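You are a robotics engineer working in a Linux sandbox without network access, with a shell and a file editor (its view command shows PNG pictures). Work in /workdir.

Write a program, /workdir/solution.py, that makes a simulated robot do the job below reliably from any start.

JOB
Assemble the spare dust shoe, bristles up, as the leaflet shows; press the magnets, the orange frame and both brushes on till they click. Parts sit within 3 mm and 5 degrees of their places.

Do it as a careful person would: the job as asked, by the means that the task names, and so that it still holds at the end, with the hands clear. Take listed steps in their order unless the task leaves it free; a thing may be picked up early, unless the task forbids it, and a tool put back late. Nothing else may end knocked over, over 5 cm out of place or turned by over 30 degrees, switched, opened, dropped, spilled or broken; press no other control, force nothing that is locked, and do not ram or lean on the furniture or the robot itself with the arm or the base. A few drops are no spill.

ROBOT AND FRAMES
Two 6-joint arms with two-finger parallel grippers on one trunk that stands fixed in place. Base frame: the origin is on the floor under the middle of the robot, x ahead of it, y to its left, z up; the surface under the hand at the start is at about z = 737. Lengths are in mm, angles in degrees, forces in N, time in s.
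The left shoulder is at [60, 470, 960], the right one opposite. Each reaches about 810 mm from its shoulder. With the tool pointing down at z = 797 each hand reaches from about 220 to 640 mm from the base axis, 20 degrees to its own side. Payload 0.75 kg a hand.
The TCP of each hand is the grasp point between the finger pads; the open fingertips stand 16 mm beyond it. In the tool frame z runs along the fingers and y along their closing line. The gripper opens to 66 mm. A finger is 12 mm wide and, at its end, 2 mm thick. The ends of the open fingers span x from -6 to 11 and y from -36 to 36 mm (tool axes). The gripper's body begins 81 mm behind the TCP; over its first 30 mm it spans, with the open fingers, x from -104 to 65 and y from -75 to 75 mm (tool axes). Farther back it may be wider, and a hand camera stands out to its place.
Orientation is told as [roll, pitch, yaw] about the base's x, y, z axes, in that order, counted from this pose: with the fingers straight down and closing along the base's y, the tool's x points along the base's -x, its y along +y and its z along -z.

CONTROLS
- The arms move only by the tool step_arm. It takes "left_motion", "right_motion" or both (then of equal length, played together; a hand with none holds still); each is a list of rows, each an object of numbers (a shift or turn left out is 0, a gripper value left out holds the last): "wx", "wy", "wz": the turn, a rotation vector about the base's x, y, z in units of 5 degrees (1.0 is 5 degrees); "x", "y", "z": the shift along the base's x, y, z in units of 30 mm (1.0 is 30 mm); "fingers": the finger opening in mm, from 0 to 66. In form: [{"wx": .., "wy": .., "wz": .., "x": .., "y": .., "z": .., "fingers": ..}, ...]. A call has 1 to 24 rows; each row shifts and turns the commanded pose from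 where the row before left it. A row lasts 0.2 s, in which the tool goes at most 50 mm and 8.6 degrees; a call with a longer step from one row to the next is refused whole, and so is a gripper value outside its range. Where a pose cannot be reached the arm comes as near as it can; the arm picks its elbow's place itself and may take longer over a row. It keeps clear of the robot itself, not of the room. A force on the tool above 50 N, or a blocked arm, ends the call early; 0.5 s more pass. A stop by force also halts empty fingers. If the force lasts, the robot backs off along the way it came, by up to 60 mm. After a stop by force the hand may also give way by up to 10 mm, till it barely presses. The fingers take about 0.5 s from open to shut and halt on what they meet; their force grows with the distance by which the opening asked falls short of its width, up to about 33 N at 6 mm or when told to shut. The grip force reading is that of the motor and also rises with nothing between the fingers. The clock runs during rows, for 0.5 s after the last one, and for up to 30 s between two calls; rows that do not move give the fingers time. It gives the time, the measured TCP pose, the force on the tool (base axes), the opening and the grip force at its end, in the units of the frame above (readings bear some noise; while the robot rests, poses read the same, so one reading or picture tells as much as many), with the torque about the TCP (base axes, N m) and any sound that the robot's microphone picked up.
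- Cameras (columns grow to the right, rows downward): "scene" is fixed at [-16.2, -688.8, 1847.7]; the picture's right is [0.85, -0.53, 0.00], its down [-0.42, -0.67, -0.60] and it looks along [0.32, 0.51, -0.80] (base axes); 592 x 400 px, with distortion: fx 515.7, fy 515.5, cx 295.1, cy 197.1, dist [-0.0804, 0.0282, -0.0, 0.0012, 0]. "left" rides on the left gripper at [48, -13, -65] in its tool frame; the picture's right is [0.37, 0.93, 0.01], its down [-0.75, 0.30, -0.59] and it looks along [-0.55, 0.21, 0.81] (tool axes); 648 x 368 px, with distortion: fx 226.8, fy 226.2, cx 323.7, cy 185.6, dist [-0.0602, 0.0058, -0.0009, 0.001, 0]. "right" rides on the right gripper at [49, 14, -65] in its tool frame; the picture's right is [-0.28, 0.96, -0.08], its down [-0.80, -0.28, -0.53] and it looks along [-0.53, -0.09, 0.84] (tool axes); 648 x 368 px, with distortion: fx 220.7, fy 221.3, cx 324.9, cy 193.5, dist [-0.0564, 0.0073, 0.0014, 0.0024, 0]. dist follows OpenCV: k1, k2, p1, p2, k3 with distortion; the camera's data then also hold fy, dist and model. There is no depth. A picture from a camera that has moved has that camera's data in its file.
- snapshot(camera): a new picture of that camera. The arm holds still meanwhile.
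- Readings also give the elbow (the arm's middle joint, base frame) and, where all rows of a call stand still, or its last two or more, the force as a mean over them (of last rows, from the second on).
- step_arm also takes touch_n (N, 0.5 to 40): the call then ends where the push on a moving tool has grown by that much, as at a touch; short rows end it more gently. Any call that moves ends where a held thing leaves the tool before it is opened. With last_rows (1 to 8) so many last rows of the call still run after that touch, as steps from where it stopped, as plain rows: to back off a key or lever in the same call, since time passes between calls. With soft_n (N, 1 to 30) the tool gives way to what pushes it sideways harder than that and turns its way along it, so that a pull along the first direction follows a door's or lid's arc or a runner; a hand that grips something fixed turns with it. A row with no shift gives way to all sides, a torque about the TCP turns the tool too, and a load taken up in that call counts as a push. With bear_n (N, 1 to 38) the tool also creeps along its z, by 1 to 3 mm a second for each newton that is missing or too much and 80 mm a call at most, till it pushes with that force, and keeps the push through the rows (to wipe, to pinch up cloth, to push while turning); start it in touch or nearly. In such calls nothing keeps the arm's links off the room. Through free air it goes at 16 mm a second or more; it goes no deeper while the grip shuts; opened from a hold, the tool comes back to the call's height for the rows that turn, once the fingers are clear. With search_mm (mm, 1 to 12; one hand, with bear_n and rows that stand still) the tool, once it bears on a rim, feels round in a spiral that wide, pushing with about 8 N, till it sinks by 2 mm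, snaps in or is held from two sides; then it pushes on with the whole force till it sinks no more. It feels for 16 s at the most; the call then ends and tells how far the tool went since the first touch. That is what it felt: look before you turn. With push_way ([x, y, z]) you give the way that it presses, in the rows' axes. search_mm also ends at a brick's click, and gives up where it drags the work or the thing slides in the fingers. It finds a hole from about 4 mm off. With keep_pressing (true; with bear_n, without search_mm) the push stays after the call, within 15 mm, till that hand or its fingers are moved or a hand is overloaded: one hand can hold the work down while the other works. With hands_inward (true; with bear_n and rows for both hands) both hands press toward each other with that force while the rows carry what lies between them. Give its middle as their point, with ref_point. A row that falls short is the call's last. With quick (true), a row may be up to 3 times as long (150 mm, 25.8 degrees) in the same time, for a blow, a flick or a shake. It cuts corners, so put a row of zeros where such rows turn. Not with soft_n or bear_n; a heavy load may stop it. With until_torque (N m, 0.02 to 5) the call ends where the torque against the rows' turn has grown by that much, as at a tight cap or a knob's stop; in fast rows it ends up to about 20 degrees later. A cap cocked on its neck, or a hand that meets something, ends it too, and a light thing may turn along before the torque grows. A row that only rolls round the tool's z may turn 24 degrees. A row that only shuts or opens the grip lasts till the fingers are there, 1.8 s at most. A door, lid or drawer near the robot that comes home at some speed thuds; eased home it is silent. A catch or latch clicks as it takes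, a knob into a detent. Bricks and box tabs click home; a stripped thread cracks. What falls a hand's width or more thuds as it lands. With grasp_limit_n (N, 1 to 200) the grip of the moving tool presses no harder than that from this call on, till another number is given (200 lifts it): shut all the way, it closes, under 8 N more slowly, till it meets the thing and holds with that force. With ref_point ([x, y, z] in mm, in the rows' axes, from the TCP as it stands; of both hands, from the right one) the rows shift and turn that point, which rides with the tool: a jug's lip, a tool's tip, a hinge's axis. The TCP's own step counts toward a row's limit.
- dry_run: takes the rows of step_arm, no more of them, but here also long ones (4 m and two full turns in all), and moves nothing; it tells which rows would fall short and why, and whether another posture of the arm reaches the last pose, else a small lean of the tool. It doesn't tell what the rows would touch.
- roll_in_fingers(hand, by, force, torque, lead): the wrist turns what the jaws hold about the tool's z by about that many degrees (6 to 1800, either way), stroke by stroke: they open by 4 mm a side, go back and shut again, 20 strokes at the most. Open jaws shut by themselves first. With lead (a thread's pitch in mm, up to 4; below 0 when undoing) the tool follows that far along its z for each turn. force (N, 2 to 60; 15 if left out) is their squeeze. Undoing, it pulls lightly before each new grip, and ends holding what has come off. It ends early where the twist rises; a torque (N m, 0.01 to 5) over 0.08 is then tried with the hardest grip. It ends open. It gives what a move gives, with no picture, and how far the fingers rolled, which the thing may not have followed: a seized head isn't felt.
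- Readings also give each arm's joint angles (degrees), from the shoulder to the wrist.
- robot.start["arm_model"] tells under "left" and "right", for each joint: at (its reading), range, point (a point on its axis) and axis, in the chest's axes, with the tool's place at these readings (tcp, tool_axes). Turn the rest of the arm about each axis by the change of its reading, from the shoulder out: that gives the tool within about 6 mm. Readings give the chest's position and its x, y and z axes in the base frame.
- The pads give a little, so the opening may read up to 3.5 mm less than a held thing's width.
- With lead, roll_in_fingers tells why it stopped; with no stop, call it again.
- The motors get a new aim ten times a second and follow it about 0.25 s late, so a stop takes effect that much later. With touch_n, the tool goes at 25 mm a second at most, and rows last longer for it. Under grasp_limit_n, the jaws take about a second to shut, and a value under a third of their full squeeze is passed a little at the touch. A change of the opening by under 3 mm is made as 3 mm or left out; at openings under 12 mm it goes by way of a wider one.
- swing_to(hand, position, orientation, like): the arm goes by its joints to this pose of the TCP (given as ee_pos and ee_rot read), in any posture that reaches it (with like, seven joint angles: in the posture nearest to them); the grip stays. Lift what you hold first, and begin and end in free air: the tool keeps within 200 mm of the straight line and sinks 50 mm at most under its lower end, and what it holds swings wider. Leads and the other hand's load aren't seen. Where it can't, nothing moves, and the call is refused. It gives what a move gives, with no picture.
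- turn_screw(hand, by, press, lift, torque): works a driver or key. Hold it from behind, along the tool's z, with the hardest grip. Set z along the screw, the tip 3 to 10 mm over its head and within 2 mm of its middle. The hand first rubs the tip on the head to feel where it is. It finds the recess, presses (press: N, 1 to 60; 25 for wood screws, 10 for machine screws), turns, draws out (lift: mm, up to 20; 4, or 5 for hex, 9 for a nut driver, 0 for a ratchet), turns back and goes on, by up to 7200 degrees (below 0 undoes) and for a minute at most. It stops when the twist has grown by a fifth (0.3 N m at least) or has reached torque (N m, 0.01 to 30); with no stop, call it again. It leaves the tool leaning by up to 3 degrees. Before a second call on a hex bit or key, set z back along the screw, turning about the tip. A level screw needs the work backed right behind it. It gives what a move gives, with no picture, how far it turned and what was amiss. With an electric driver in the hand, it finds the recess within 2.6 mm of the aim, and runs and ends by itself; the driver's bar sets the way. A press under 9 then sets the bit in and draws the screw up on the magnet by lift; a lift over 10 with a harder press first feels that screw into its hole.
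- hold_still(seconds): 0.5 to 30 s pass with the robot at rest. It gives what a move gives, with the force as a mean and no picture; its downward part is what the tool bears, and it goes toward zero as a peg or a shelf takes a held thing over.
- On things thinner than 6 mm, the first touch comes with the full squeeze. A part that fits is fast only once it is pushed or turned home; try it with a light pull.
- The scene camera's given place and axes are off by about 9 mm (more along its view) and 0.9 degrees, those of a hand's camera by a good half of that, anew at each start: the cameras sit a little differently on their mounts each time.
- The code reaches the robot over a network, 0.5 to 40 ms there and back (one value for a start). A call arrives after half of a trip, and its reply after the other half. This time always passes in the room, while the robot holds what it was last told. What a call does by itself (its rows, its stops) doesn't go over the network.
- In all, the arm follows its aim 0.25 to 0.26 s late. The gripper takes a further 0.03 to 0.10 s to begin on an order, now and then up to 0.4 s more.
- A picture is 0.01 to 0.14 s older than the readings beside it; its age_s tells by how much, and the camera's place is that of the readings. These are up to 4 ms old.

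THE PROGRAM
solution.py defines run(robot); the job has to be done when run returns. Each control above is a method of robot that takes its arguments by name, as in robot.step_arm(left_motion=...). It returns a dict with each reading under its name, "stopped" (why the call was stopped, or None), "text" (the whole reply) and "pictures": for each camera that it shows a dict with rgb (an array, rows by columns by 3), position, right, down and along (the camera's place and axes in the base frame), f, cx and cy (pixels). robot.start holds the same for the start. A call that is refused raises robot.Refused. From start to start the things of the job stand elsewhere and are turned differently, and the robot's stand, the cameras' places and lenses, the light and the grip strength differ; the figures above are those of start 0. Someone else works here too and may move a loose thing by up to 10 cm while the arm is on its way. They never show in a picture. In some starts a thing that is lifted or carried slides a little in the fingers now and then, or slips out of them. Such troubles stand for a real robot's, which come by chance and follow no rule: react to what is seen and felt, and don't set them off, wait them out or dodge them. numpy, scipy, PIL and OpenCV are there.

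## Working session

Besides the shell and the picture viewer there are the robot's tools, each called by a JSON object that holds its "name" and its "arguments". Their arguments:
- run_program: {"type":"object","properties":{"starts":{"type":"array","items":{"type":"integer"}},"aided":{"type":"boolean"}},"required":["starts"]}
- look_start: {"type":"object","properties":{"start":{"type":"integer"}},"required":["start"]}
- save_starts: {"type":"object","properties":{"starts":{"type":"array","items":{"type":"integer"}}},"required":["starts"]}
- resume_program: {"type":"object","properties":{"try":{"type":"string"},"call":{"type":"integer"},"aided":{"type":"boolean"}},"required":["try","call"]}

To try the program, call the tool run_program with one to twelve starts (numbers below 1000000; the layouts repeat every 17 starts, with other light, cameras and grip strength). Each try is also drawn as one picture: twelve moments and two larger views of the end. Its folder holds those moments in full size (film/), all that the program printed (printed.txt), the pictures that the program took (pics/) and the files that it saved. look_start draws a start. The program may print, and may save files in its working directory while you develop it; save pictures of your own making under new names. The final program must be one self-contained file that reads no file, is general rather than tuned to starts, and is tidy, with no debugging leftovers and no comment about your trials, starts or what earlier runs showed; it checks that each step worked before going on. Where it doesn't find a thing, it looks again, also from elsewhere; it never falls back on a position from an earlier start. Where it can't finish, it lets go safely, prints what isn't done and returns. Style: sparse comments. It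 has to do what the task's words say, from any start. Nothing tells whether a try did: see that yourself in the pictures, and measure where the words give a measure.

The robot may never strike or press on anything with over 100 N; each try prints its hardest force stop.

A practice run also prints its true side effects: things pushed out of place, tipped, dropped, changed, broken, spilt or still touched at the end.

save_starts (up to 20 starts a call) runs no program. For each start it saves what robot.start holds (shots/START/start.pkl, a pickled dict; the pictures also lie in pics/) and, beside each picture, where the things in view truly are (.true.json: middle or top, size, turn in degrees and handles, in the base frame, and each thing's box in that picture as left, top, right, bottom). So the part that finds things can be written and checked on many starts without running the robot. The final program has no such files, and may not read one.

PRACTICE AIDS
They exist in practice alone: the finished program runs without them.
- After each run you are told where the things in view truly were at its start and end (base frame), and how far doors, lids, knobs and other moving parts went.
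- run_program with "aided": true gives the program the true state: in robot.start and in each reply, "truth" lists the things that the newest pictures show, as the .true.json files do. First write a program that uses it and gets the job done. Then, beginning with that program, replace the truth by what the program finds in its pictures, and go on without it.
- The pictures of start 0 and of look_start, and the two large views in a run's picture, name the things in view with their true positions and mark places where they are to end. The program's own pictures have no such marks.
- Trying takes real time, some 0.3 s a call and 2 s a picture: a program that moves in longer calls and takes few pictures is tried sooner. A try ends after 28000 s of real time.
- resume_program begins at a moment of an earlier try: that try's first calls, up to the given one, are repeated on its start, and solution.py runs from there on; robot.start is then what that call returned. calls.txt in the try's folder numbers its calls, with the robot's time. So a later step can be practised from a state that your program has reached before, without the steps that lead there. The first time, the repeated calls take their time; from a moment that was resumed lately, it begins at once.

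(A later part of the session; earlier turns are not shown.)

View /tmp/sc0.png

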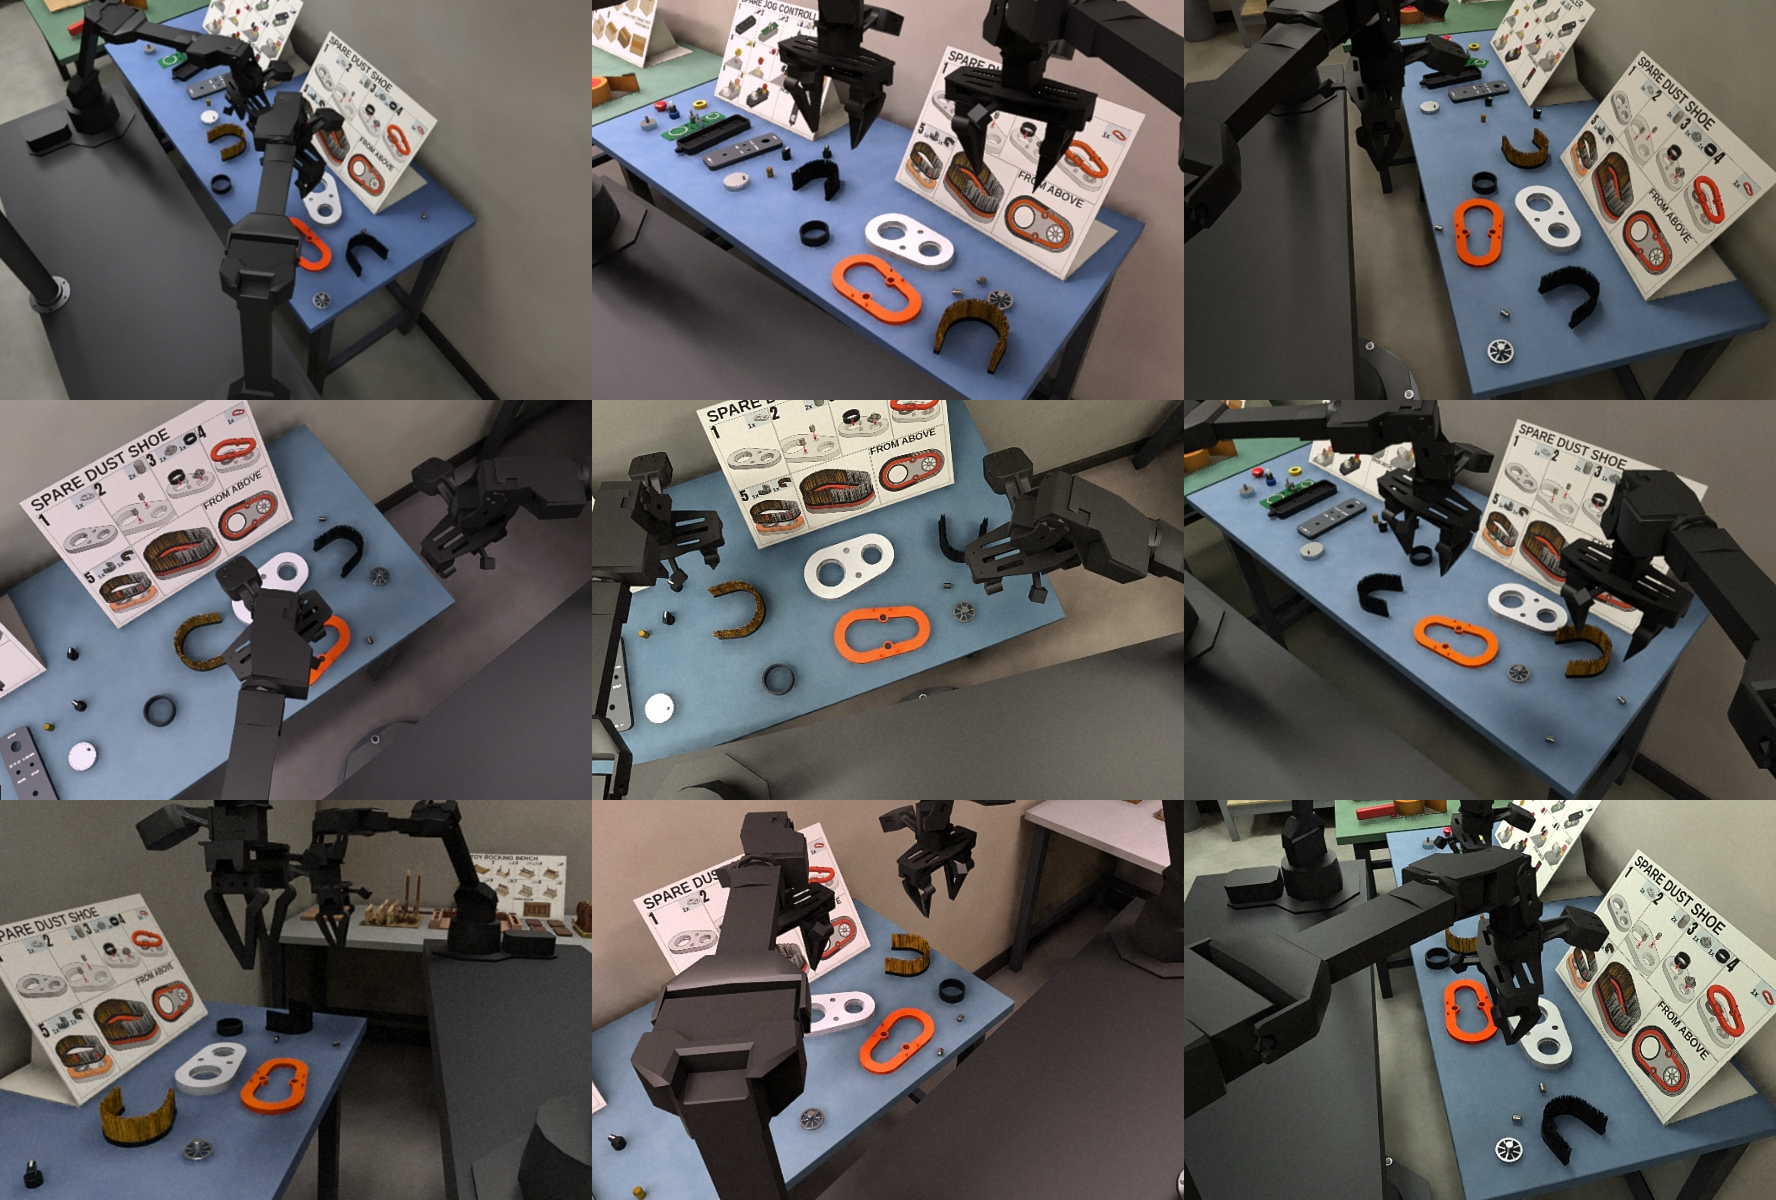

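View /tmp/sc1.png

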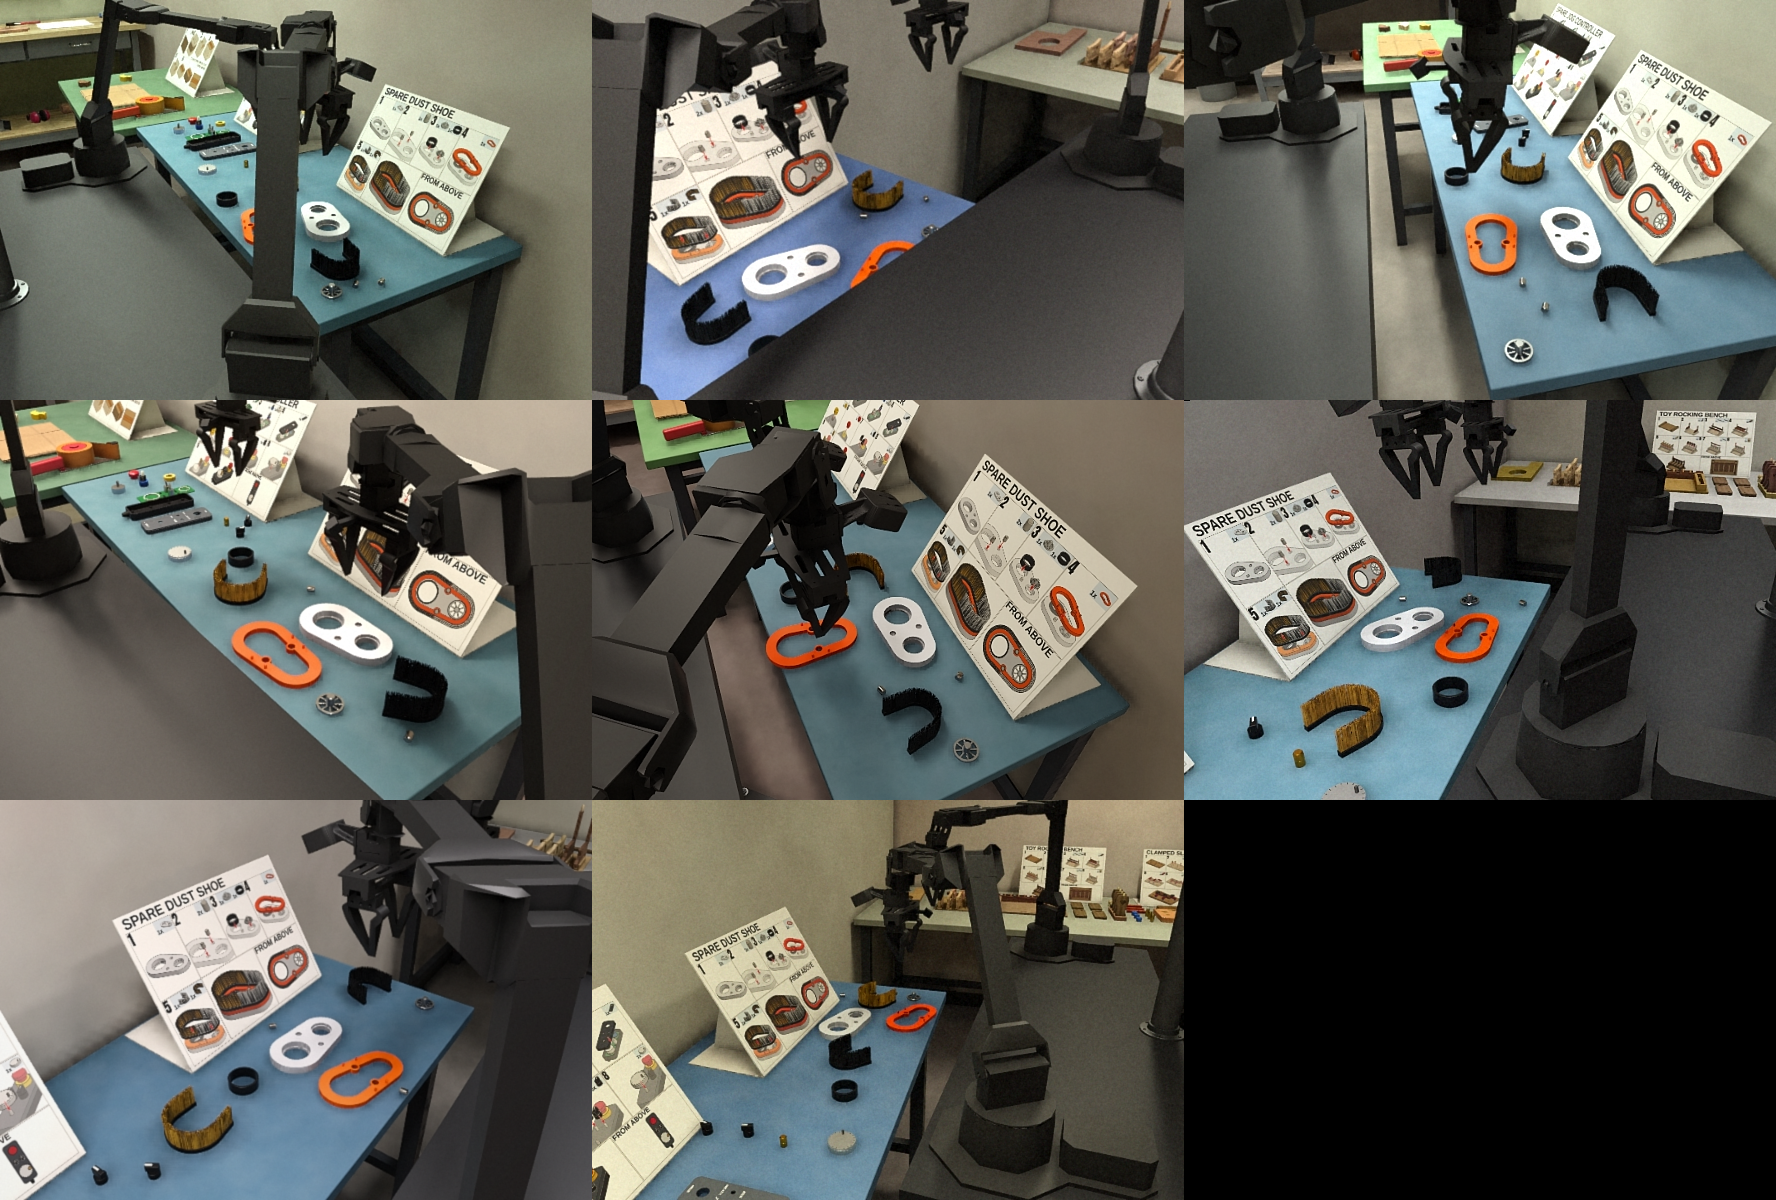

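{"name": "look_start", "arguments": {"start": 4}}

```text
time: 0.0
left_ee_pos: [428.0, 389.2, 1008.8]
left_ee_rot: [0.3, 1.2, 0.0]
left_contact_force: [0.4, -0.4, -0.4]
left_ft_torque: [0.06, 0.03, -0.06]
left_opening: 66.0
left_grasp_force: 0.0
left_joint angles: [12.4, 4.9, 0.0, 93.8, 0.0, 82.6, 12.3]
left_elbow: [142.9, 452.0, 1254.1]
right_ee_pos: [285.1, -38.2, 1073.9]
right_ee_rot: [-1.1, 0.6, 0.6]
right_contact_force: [1.1, 1.6, 1.3]
right_ft_torque: [-0.08, -0.04, -0.03]
right_opening: 66.0
right_grasp_force: 0.0
right_joint angles: [62.4, 30.6, 0.0, 42.8, 0.1, 107.9, 61.8]
right_elbow: [155.0, -288.9, 1188.1]
chest position: [0.1, -0.1, 960.2]
chest axes: [[1.0, 0.0004, 0.0], [-0.0004, 1.0, 0.0], [0.0, 0.0, 1.0]]
pictures: runs/002_start4/pics/000_scene.png, runs/002_start4/pics/000_right.png, runs/002_start4/pics/000_left.png
```

View /workdir/runs/002_start4/pics/000_scene.png

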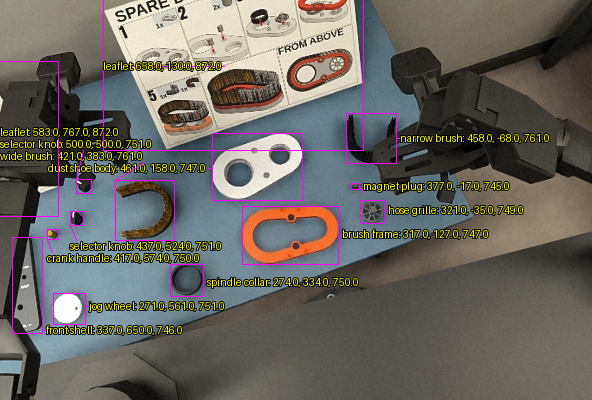

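```bash
mkdir -p /workdir/dev && cd /workdir && cat > dev/base0.py <<'EOF'
import numpy as np, pickle, time
from scipy.spatial.transform import Rotation as Rot
R0=np.diag([-1.,1,-1])
def rpy(r,p,y): return Rot.from_euler('xyz',[r,p,y],degrees=True).as_matrix()@R0
def torpy(R): return Rot.from_matrix(R@R0).as_euler('xyz',degrees=True)
class B:
    def __init__(s,robot):
        s.r=robot; s.last=robot.start; s.log=[]
        s.cmd={h:s.pose(h) for h in('left','right')}
    def pose(s,h): return np.array(s.last[h+'_ee_pos'],float), rpy(*s.last[h+'_ee_rot'])
    def go(s,h,p=None,R=None,f=None,step=40,hold=0,**kw):
        p0,Ra=s.cmd[h]
        p=p0 if p is None else np.array(p,float); R=Ra if R is None else R
        d=p-p0; w=np.degrees(Rot.from_matrix(R@Ra.T).as_rotvec())
        n=int(max(1,np.ceil(np.linalg.norm(d)/step),np.ceil(np.linalg.norm(w)/8)))
        row=dict(x=d[0]/n/30,y=d[1]/n/30,z=d[2]/n/30,wx=w[0]/n/5,wy=w[1]/n/5,wz=w[2]/n/5)
        row={k:float(v) for k,v in row.items()}
        if f is not None: row['fingers']=f
        rows=[row]*n+[{'x':0}]*hold
        while rows:
            s.last=s.r.step_arm(**{h+'_motion':rows[:24]},**kw); rows=rows[24:]
            if s.last['stopped']: break
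        s.cmd[h]=(p,R)
        print('go',h,p.round(1),torpy(R).round(1),'->',s.last[h+'_ee_pos'],s.last[h+'_ee_rot'],'F',s.last[h+'_contact_force'],'op',s.last[h+'_opening'],s.last['stopped'],list(s.last.get('pictures',{})))
        return s.last
    def snap(s,c,tag=''):
        r=s.r.snapshot(camera=c); s.log.append((tag,c,dict(r),{k:v for k,v in s.last.items() if k!='pictures'})); return r
    def save(s): pickle.dump(s.log,open('log.pkl','wb'))
EOF
cat dev/base0.py > solution.py; cat >> solution.py <<'EOF'
def run(robot):
    import os
    print(os.getcwd(), os.listdir('.'))
    b=B(robot)
    print(robot.start.get('truth'))
    r=b.go('right',[300,-300,1000],rpy(0,0,0))
    print(r['text']); print(r.keys())
    for y in (250,130,10):
        for z in (960,850):
            b.go('left',[520+(z-850)*0.4,y,z],rpy(0,-30,-15))
            r=b.snap('left','leaf')
    print(r['text']); print(r.keys()); print(r.get('truth'))
    for p in ([441,158,800],[297,127,800],[401,383,830],[264,334,800]):
        b.go('left',[p[0],p[1],880],rpy(0,0,0))
        b.go('left',p,rpy(0,0,0))
        b.snap('left','part')
        b.go('left',[p[0],p[1],880],rpy(0,0,0))
    b.go('left',[300,400,1000],rpy(0,0,0))
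    for p in ([321,-35,790],[377,-17,775],[377,-80,775],[440,-68,830]):
        b.go('right',[p[0],p[1],880],rpy(0,0,0))
        b.go('right',p,rpy(0,0,0))
        b.snap('right','part')
        b.snap('scene','part')
        b.go('right',[p[0],p[1],880],rpy(0,0,0))
    b.save()
EOF
```

```text
(no output)
```

{"name": "run_program", "arguments": {"starts": [4], "aided": true}}

```text
start 4: the program ran to its end; ended at 40 s after 50 calls; force stops 0; side effects: none; picture: runs/003_start4/film.png
truly, at the start (base frame, mm): dust shoe body middle [461.0, 158.0, 747.0], turned -78.0 degrees; spindle collar middle [274.0, 334.0, 750.0], turned 48.0 degrees; hose grille middle [321.0, -35.0, 749.0], turned -176.0 degrees; magnet plug middle [377.0, -17.0, 745.0], turned -13.0 degrees; magnet plug middle [377.0, -80.0, 745.0], turned 122.0 degrees; brush frame middle [317.0, 127.0, 747.0], turned -94.0 degrees; wide brush middle [421.0, 383.0, 761.0], turned 88.0 degrees; narrow brush middle [458.0, -68.0, 761.0], turned 162.0 degrees; selector knob middle [500.0, 500.0, 751.0], turned -46.0 degrees; selector knob middle [437.0, 524.0, 751.0], turned -105.0 degrees; crank handle middle [417.0, 574.0, 750.0], turned -124.0 degrees; jog wheel middle [271.0, 561.0, 751.0], turned -102.0 degrees; front shell middle [337.0, 650.0, 746.0], turned -89.0 degrees; leaflet middle [658.0, 130.0, 872.0], turned -83.0 degrees; leaflet middle [583.0, 767.0, 872.0], turned -83.0 degrees
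truly, at the end (base frame, mm): dust shoe body middle [501.0, 71.0, 747.0], turned -78.0 degrees; spindle collar middle [274.0, 334.0, 750.0], turned 48.0 degrees; hose grille middle [321.0, -35.0, 749.0], turned -176.0 degrees; magnet plug middle [377.0, -17.0, 745.0], turned -13.0 degrees; magnet plug middle [377.0, -80.0, 745.0], turned 122.0 degrees; brush frame middle [317.0, 127.0, 747.0], turned -94.0 degrees; wide brush middle [421.0, 383.0, 761.0], turned 88.0 degrees; narrow brush middle [458.0, -68.0, 761.0], turned 162.0 degrees; jog wheel middle [271.0, 561.0, 751.0], turned -102.0 degrees; leaflet middle [658.0, 130.0, 872.0], turned -83.0 degrees; crank handle middle [417.0, 574.0, 750.0], turned -124.0 degrees; selector knob middle [500.0, 500.0, 751.0], turned -46.0 degrees; front shell middle [337.0, 650.0, 746.0], turned -89.0 degrees; controller case middle [342.0, 749.0, 750.0], turned -83.0 degrees
.] [0. 0. 0.] -> [292.0, 141.3, 864.2] [1.2, 0.1, -0.3] F [5.4, -8.5, -1.8] op 66.0 None []
go left [297. 127. 800.] [0. 0. 0.] -> [292.0, 141.1, 792.3] [0.3, -0.6, -0.5] F [0.9, -1.2, 2.6] op 66.0 None []
go left [297. 127. 880.] [0. 0. 0.] -> [290.7, 147.1, 857.3] [1.8, 0.3, -0.1] F [-1.2, 0.4, -5.5] op 66.0 None []
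go left [401. 383. 880.] [0. 0. 0.] -> [393.5, 400.5, 867.3] [0.2, 0.2, 0.2] F [-7.7, 1.6, 0.2] op 66.0 None []
go left [401. 383. 830.] [0. 0. 0.] -> [397.3, 399.4, 822.1] [0.0, -0.6, 0.1] F [1.8, 0.6, 3.2] op 66.0 None []
go left [401. 383. 880.] [0. 0. 0.] -> [389.9, 400.8, 860.1] [0.3, 1.1, 0.0] F [-1.0, 1.3, -4.7] op 66.0 None []
go left [264. 334. 880.] [0. 0. 0.] -> [258.3, 350.2, 871.1] [0.3, -0.1, -0.1] F [7.0, -2.5, -0.2] op 66.0 None []
go left [264. 334. 800.] [0. 0. 0.] -> [259.9, 349.2, 795.3] [-0.1, -0.8, -0.4] F [1.3, 0.0, 3.0] op 66.0 None []
go left [264. 334. 880.] [0. 0. 0.] -> [255.8, 352.7, 867.2] [0.7, 0.3, -0.1] F [-1.3, -0.1, -4.7] op 66.0 None []
go left [ 300.  400. 1000.] [0. 0. 0.] -> [292.5, 414.7, 985.7] [0.4, 0.7, 0.1] F [-0.6, -0.9, -4.5] op 66.0 None []
go right [321. -35. 880.] [0. 0. 0.] -> [318.3, -43.2, 879.7] [0.0, 0.4, 0.1] F [-5.8, -10.1, -0.4] op 66.0 None []
go right [321. -35. 790.] [0. 0. 0.] -> [320.4, -38.8, 793.5] [0.7, -0.1, -0.1] F [2.1, 1.6, 2.9] op 66.0 None []
go right [321. -35. 880.] [0. 0. 0.] -> [318.0, -42.5, 867.0] [-1.0, 0.9, 0.0] F [1.5, 0.2, -5.3] op 66.0 None []
go right [377. -17. 880.] [0. 0. 0.] -> [373.3, -21.2, 880.9] [0.2, 0.2, -0.5] F [-9.3, -12.7, -0.4] op 66.0 None []
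go right [377. -17. 775.] [0. 0. 0.] -> [375.2, -19.5, 782.4] [0.7, -0.2, -0.4] F [0.6, 1.2, 2.2] op 66.0 None []
go right [377. -17. 880.] [0. 0. 0.] -> [372.3, -22.7, 865.3] [-1.1, 1.0, -0.2] F [0.6, 0.6, -4.6] op 66.0 None []
go right [377. -80. 880.] [0. 0. 0.] -> [376.6, -81.3, 873.9] [-0.4, 0.6, -0.4] F [8.4, 11.1, -2.0] op 66.0 None []
go right [377. -80. 775.] [0. 0. 0.] -> [377.2, -81.2, 782.5] [0.7, -0.3, -0.4] F [1.2, 0.8, 3.7] op 66.0 None []
go right [377. -80. 880.] [0. 0. 0.] -> [372.5, -86.0, 869.3] [-0.8, 1.0, -0.3] F [0.5, 0.6, -4.0] op 66.0 None []
go right [440. -68. 880.] [0. 0. 0.] -> [434.6, -74.0, 881.3] [0.2, 0.3, -0.4] F [-10.1, -10.7, -0.9] op 66.0 None []
go right [440. -68. 830.] [0. 0. 0.] -> [438.4, -70.3, 833.8] [0.7, -0.2, -0.4] F [1.6, 1.2, 3.6] op 66.0 None []
go right [440. -68. 880.] [0. 0. 0.] -> [434.2, -74.5, 862.7] [-0.9, 1.3, -0.3] F [0.3, 0.1, -5.3] op 66.0 None []
```

```bash
cd /workdir; ls runs/003_start4 runs/003_start4/pics; head -c 7000 runs/003_start4/printed.txt; head -30 runs/003_start4/calls.txt | cut -c1-250
```

```text
runs/003_start4:
calls.txt
film
film.png
log.pkl
pics
printed.txt
solution.py

runs/003_start4/pics:
000_left.json
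000_left.png
000_right.json
000_right.png
000_scene.json
000_scene.png
003_left.json
003_left.png
005_left.json
005_left.png
008_left.json
008_left.png
010_left.json
010_left.png
012_left.json
012_left.png
014_left.json
014_left.png
018_left.json
018_left.png
022_left.json
022_left.png
027_left.json
027_left.png
032_left.json
032_left.png
038_right.json
038_right.png
039_scene.json
039_scene.png
043_right.json
043_right.png
044_scene.json
044_scene.png
048_right.json
048_right.png
049_scene.json
049_scene.png
053_right.json
053_right.png
054_scene.json
054_scene.png
/workdir/runs/003_start4 ['.link', 'solution.py', 'printed.txt', 'pics']
[{'name': 'dust shoe body', 'centre': [461.0, 158.0, 747.0], 'size': [182.0, 104.0, 16.0], 'yaw': -78.0, 'tilt': 0, 'foot_top_z': [739.0, 755.0]}, {'name': 'spindle collar', 'centre': [274.0, 334.0, 750.0], 'size': [57.0, 57.0, 22.0], 'yaw': 48.0, 'tilt': 0, 'foot_top_z': [739.0, 761.0]}, {'name': 'hose grille', 'centre': [321.0, -35.0, 749.0], 'size': [43.0, 43.0, 21.0], 'yaw': -176.0, 'tilt': 0, 'foot_top_z': [739.0, 760.0]}, {'name': 'magnet plug', 'centre': [377.0, -17.0, 745.0], 'size': [12.0, 12.0, 15.0], 'yaw': -13.0, 'tilt': 90, 'foot_top_z': [739.0, 751.0]}, {'name': 'magnet plug', 'centre': [377.0, -80.0, 745.0], 'size': [12.0, 12.0, 15.0], 'yaw': 122.0, 'tilt': 90, 'foot_top_z': [739.0, 751.0]}, {'name': 'brush frame', 'centre': [317.0, 127.0, 747.0], 'size': [182.0, 104.0, 17.0], 'yaw': -94.0, 'tilt': 0, 'foot_top_z': [739.0, 756.0]}, {'name': 'wide brush', 'centre': [421.0, 383.0, 761.0], 'size': [97.0, 104.0, 45.0], 'yaw': 88.0, 'tilt': 0, 'foot_top_z': [739.0, 784.0]}, {'name': 'narrow brush', 'centre': [458.0, -68.0, 761.0], 'size': [84.0, 94.0, 45.0], 'yaw': 162.0, 'tilt': 0, 'foot_top_z': [739.0, 784.0]}, {'name': 'selector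 knob', 'centre': [500.0, 500.0, 751.0], 'size': [21.0, 23.0, 25.0], 'yaw': -46.0, 'tilt': 0, 'foot_top_z': [739.0, 763.0]}, {'name': 'selector knob', 'centre': [437.0, 524.0, 751.0], 'size': [21.0, 23.0, 25.0], 'yaw': -105.0, 'tilt': 0, 'foot_top_z': [739.0, 763.0]}, {'name': 'crank handle', 'centre': [417.0, 574.0, 750.0], 'size': [14.0, 14.0, 22.0], 'yaw': -124.0, 'tilt': 0, 'foot_top_z': [739.0, 761.0]}, {'name': 'jog wheel', 'centre': [271.0, 561.0, 751.0], 'size': [55.0, 55.0, 23.0], 'yaw': -102.0, 'tilt': 0, 'foot_top_z': [739.0, 762.0]}, {'name': 'front shell', 'centre': [337.0, 650.0, 746.0], 'size': [64.0, 183.0, 14.0], 'yaw': -89.0, 'tilt': 0, 'foot_top_z': [739.0, 753.0]}, {'name': 'leaflet', 'centre': [658.0, 130.0, 872.0], 'size': [420.0, 193.0, 265.0], 'yaw': -83.0, 'tilt': 0, 'foot_top_z': [739.0, 1004.0]}, {'name': 'leaflet', 'centre': [583.0, 767.0, 872.0], 'size': [420.0, 193.0, 265.0], 'yaw': -83.0, 'tilt': 0, 'foot_top_z': [739.0, 1004.0]}]
go right [ 300. -300. 1000.] [0. 0. 0.] -> [297.5, -302.0, 1006.2] [0.3, 0.5, -0.2] F [6.2, 5.1, 3.4] op 66.0 None []
time: 1.9
left_ee_pos: [427.8, 389.1, 1008.8]
left_ee_rot: [0.3, 1.3, -0.1]
left_contact_force: [-3.8, 1.1, -1.1]
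left_ft_torque: [-0.03, -0.09, 0.0]
left_opening: 66.0
left_grasp_force: 0.1
left_joint angles: [12.4, 4.9, 0.0, 93.8, 0.0, 82.7, 12.3]
left_elbow: [142.9, 452.0, 1254.1]
right_ee_pos: [297.5, -302.0, 1006.2]
right_ee_rot: [0.3, 0.5, -0.2]
right_contact_force: [6.2, 5.1, 3.4]
right_ft_torque: [-0.1, 0.04, -0.13]
right_opening: 66.0
right_grasp_force: 0.0
right_joint angles: [34.9, -11.6, 0.0, 113.1, 0.6, 78.8, 35.0]
right_elbow: [58.1, -470.8, 1266.0]
right joints allow a turn about the tool's z of: [140.0, -210.0]
chest position: [0.1, -0.1, 960.2]
chest axes: [[1.0, 0.0, 0.0], [0.0, 1.0, 0.0], [0.0, 0.0, 1.0]]
dict_keys(['stopped', 'text', 'time', 'left_ee_pos', 'left_ee_rot', 'left_contact_force', 'left_ft_torque', 'left_opening', 'left_grasp_force', 'left_joint angles', 'left_elbow', 'right_ee_pos', 'right_ee_rot', 'right_contact_force', 'right_ft_torque', 'right_opening', 'right_grasp_force', 'right_joint angles', 'right_elbow', "right joints allow a turn about the tool's z of", 'chest position', 'chest axes', 'truth', 'pictures'])
go left [564. 250. 960.] [ -0. -30. -15.] -> [559.5, 254.3, 954.4] [0.1, -29.1, -15.1] F [-9.1, 4.1, -1.4] op 66.0 None []
go left [520. 250. 850.] [ -0. -30. -15.] -> [520.7, 249.1, 853.0] [-0.1, -30.5, -14.7] F [3.0, -0.7, 2.9] op 66.0 None []
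go left [564. 130. 960.] [ -0. -30. -15.] -> [563.6, 133.7, 951.7] [0.3, -29.7, -14.9] F [-11.4, 9.6, -1.6] op 66.0 None []
go left [520. 130. 850.] [ -0. -30. -15.] -> [520.1, 132.1, 850.0] [0.1, -30.3, -15.3] F [2.4, -1.1, 3.0] op 66.0 None []
go left [564.  10. 960.] [ -0. -30. -15.] -> [562.6, 25.8, 942.4] [0.5, -29.7, -15.3] F [-9.2, 8.7, -0.4] op 66.0 None []
go left [520.  10. 850.] [ -0. -30. -15.] -> [513.5, 28.5, 822.1] [1.2, -29.0, -15.9] F [12.1, -13.9, -5.4] op 66.0 None []
taken
dict_keys(['stopped', 'text', 'taken', 'truth', 'pictures'])
[{'name': 'dust shoe body', 'centre': [461.0, 158.0, 747.0], 'size': [182.0, 104.0, 16.0], 'yaw': -78.0, 'tilt': 0, 'foot_top_z': [739.0, 755.0]}, {'name': 'spindle collar', 'centre': [274.0, 334.0, 750.0], 'size': [57.0, 57.0, 22.0], 'yaw': 48.0, 'tilt': 0, 'foot_top_z': [739.0, 761.0]}, {'name': 'hose grille', 'centre': [321.0, -35.0, 749.0], 'size': [43.0, 43.0, 21.0], 'yaw': -176.0, 'tilt': 0, 'foot_top_z': [739.0, 760.0]}, {'name': 'magnet plug', 'centre': [377.0, -17.0, 745.0], 'size': [12.0, 12.0, 15.0], 'yaw': -13.0, 'tilt': 90, 'foot_top_z': [739.0, 751.0]}, {'name': 'magnet plug', 'centre': [377.0, -80.0, 745.0], 'size': [12.0, 12.0, 15.0], 'yaw': 122.0, 'tilt': 90, 'foot_top_z': [739.0, 751.0]}, {'name': 'brush frame', 'centre': [317.0, 127.0, 747.0], 'size': [182.0, 104.0, 17.0], 'yaw': -94.0, 'tilt': 0, 'foot_top_z': [739.0, 756.0]}, {'name': 'wide brush', 'centre': [421.0, 383.0, 761.0], 'size': [97.0, 104.0, 45.0], 'yaw': 88.0, 'tilt': 0, 'foot_top_z': [739.0, 784.0]}, {'name': 'narrow brush', 'centre': [458.0, -68.0, 761.0], 'size': [84.0, 94.0, 45.0], 'yaw': 162.0, 'tilt': 0, 'foot_top_z': [739.0, 784.0]}, {'name': 'leaflet', 'centre': [658.0, 130.0, 872.0], 'size': [420.0, 193.0, 265.0], 'yaw': -83.0, 'tilt':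 0, 'foot_top_z': [739.0, 1004.0]}]
go left [441. 158. 880.] [0. 0. 0.] -> [436.4, 170.8, 857.9] [1.1, 0.2, 0.0] F [9.8, -7.5, -2.1] op 66.0 None []
go left [441. 158. 800.] [0. 0. 0.] -> [436.5, 169.4, 791.7] [0.3, -0.5, 0.0] F [1.3, -1.1, 3.1] op 66.0 None []
go left [441. 158. 880.] [0. 0. 0.] -> [430.5, 174.8, 852.3] [1.6, 1.0, 0.1] F [-0.3, 0.8, -5.1] op 66.0 None []
go left [297. 127. 880.] [0. 0. 0.] -> [292.0, 141.3, 864.2] [1.2, 0.1, -0.3] F [5.4, -8.5, -1.8] op 66.0 None []
go left [297. 127. 800.] [0. 0. 0.] -> [292.0, 141.1, 792.3] [0.3, -0.6, -0.5] F [0.9, -1.2, 2.6] op 66.0 None []
go left [297. 127. 880.] [0. 0. 0.] -> [290.7, 147.1, 857.3] [1.8, 0.3, -0.1] F [-1.2, 0.4, -5.5] op 66.0 None []
go left [401. 383. 880.] [0. 0. 0.] -> [393.5, 400.5, 867.3] [0.2, 0.2, 0.2] F [-7.7, 1.6, 0.2] op 66.0 None []
go left [401. 383. 830.] [0. 0. 0.] -> [397.3, 399.4, 822.1] [0.0, -0.6, 0.1] F [1.8, 0.6, 3.2] op 66.0 None []
go left [401. 383. 880.] [0. 0. 0.] -> [389.9, 400.8, 860.1] [0.3, 1.1, 0.0] F [-1.0, 1.3, -4.7] op 66.0 None []
go left [264. 334. 880.] [0. 0. 0.] -> [258.3, 350.2, 871.1] [0.3, -0.1, -0.1] F [7.0, -2.5, -0.2] op 66.0 None []
go left [264. 334. 800.] [0. 0. 0.] -> [259.9, 349.2, 795.3] [-0.1, -0.8, -0.4] F [1.3, 0.0, 3.0] op 66.0 None []
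go left [264. 334. 880.] [0. 0. 0.] -> [255.8, 352.7, 867.2] [0.7, 0.3, -0.1] F [-1.3, -0.1, -4.7] op 66.0 None []
go left [ 300.  400. 1000.] [0. 0. 0.] -> [292.5, 414.7, 91 1.9 s step_arm
2 3.7 s step_arm
3 3.7 s snapshot
4 4.8 s step_arm
5 4.9 s snapshot
6 6.5 s step_arm
7 6.5 s snapshot
8 7.7 s step_arm
9 7.7 s snapshot
10 9.3 s step_arm
11 9.3 s snapshot
12 10.7 s step_arm
13 10.7 s snapshot
14 12.2 s step_arm
15 13.2 s step_arm
16 13.2 s snapshot
17 14.1 s step_arm
18 15.4 s step_arm
19 16.4 s step_arm
20 16.4 s snapshot
21 17.3 s step_arm
22 19.2 s step_arm
23 20.2 s step_arm
24 20.2 s snapshot
25 21.1 s step_arm
26 22.5 s step_arm
27 23.4 s step_arm
28 23.4 s snapshot
29 24.4 s step_arm
30 25.7 s step_arm
```

```bash
cd /workdir; cat > dev/mont.py <<'EOF'
import sys
from PIL import Image
# usage: mont.py out cols scale rot files...
out,cols,scale,rot=sys.argv[1],int(sys.argv[2]),float(sys.argv[3]),int(sys.argv[4])
ims=[]
for f in sys.argv[5:]:
    box=None
    if '@' in f:
        f,b=f.split('@'); box=tuple(map(int,b.split(',')))
    im=Image.open(f).convert('RGB')
    if box: im=im.crop(box)
    im=im.rotate(rot,expand=True)
    ims.append(im.resize((int(im.width*scale),int(im.height*scale)),Image.LANCZOS))
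w=max(i.width for i in ims); h=max(i.height for i in ims)
rows=(len(ims)+cols-1)//cols
W=Image.new('RGB',(w*cols,h*rows))
for i,im in enumerate(ims): W.paste(im,((i%cols)*w,(i//cols)*h))
W.save(out)
EOF
P=runs/003_start4/pics; python3 dev/mont.py /tmp/a.png 2 1.4 180 $P/003_left.png $P/005_left.png $P/008_left.png $P/010_left.png $P/012_left.png $P/014_left.png
```

```text
(no output)
```

View /tmp/a.png

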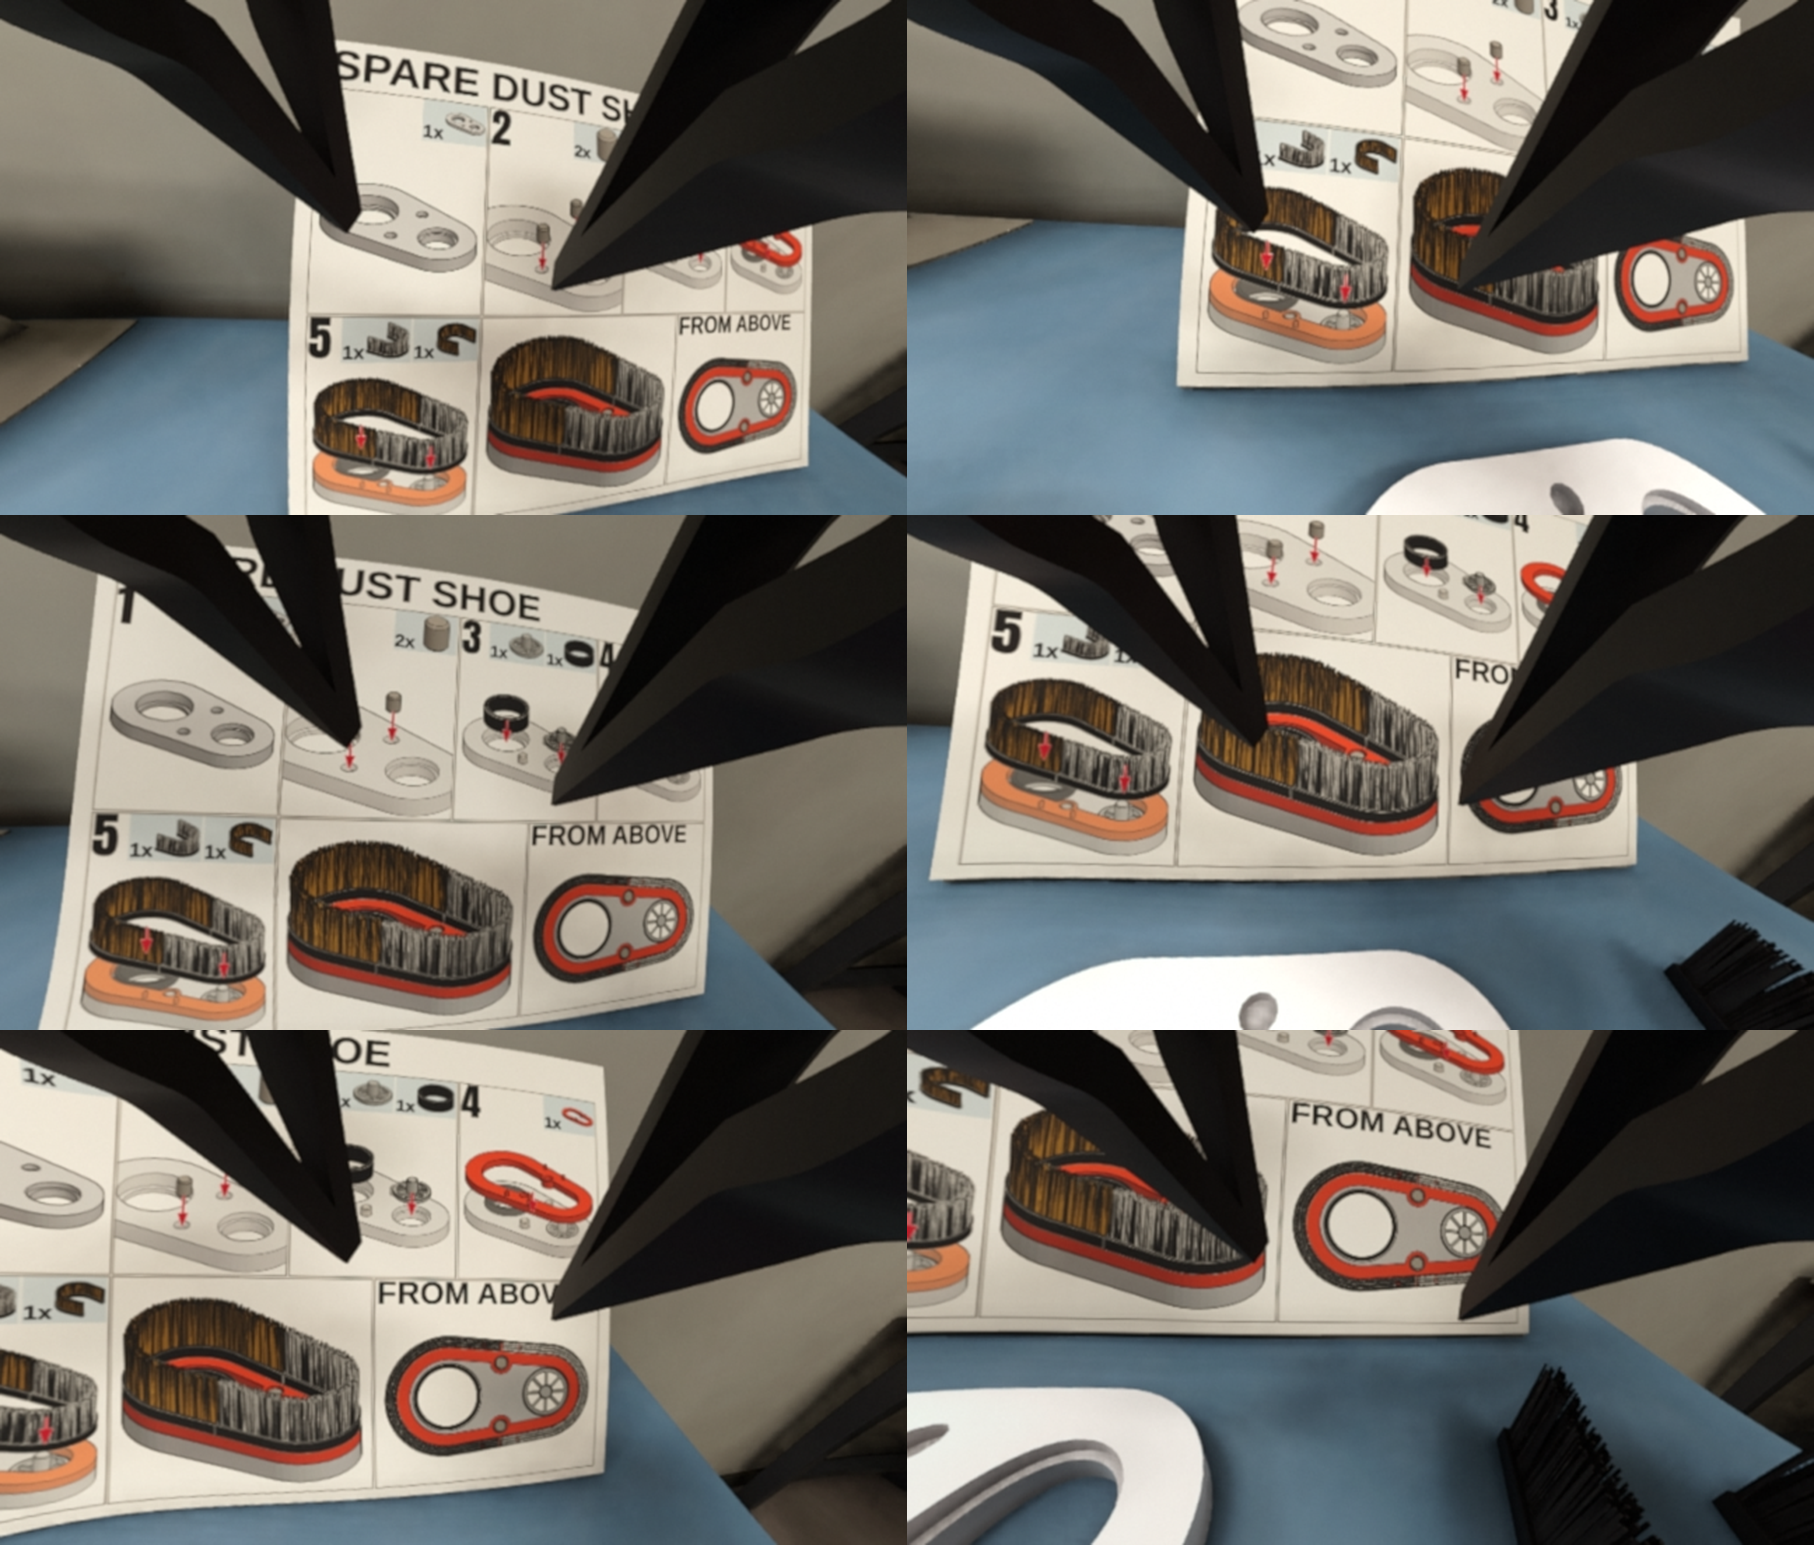

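```bash
cd /workdir; P=runs/003_start4/pics; python3 dev/mont.py /tmp/a.png 2 1.25 180 $P/018_left.png $P/022_left.png $P/027_left.png $P/032_left.png $P/038_right.png $P/043_right.png $P/048_right.png $P/053_right.png
```

```text
(no output)
```

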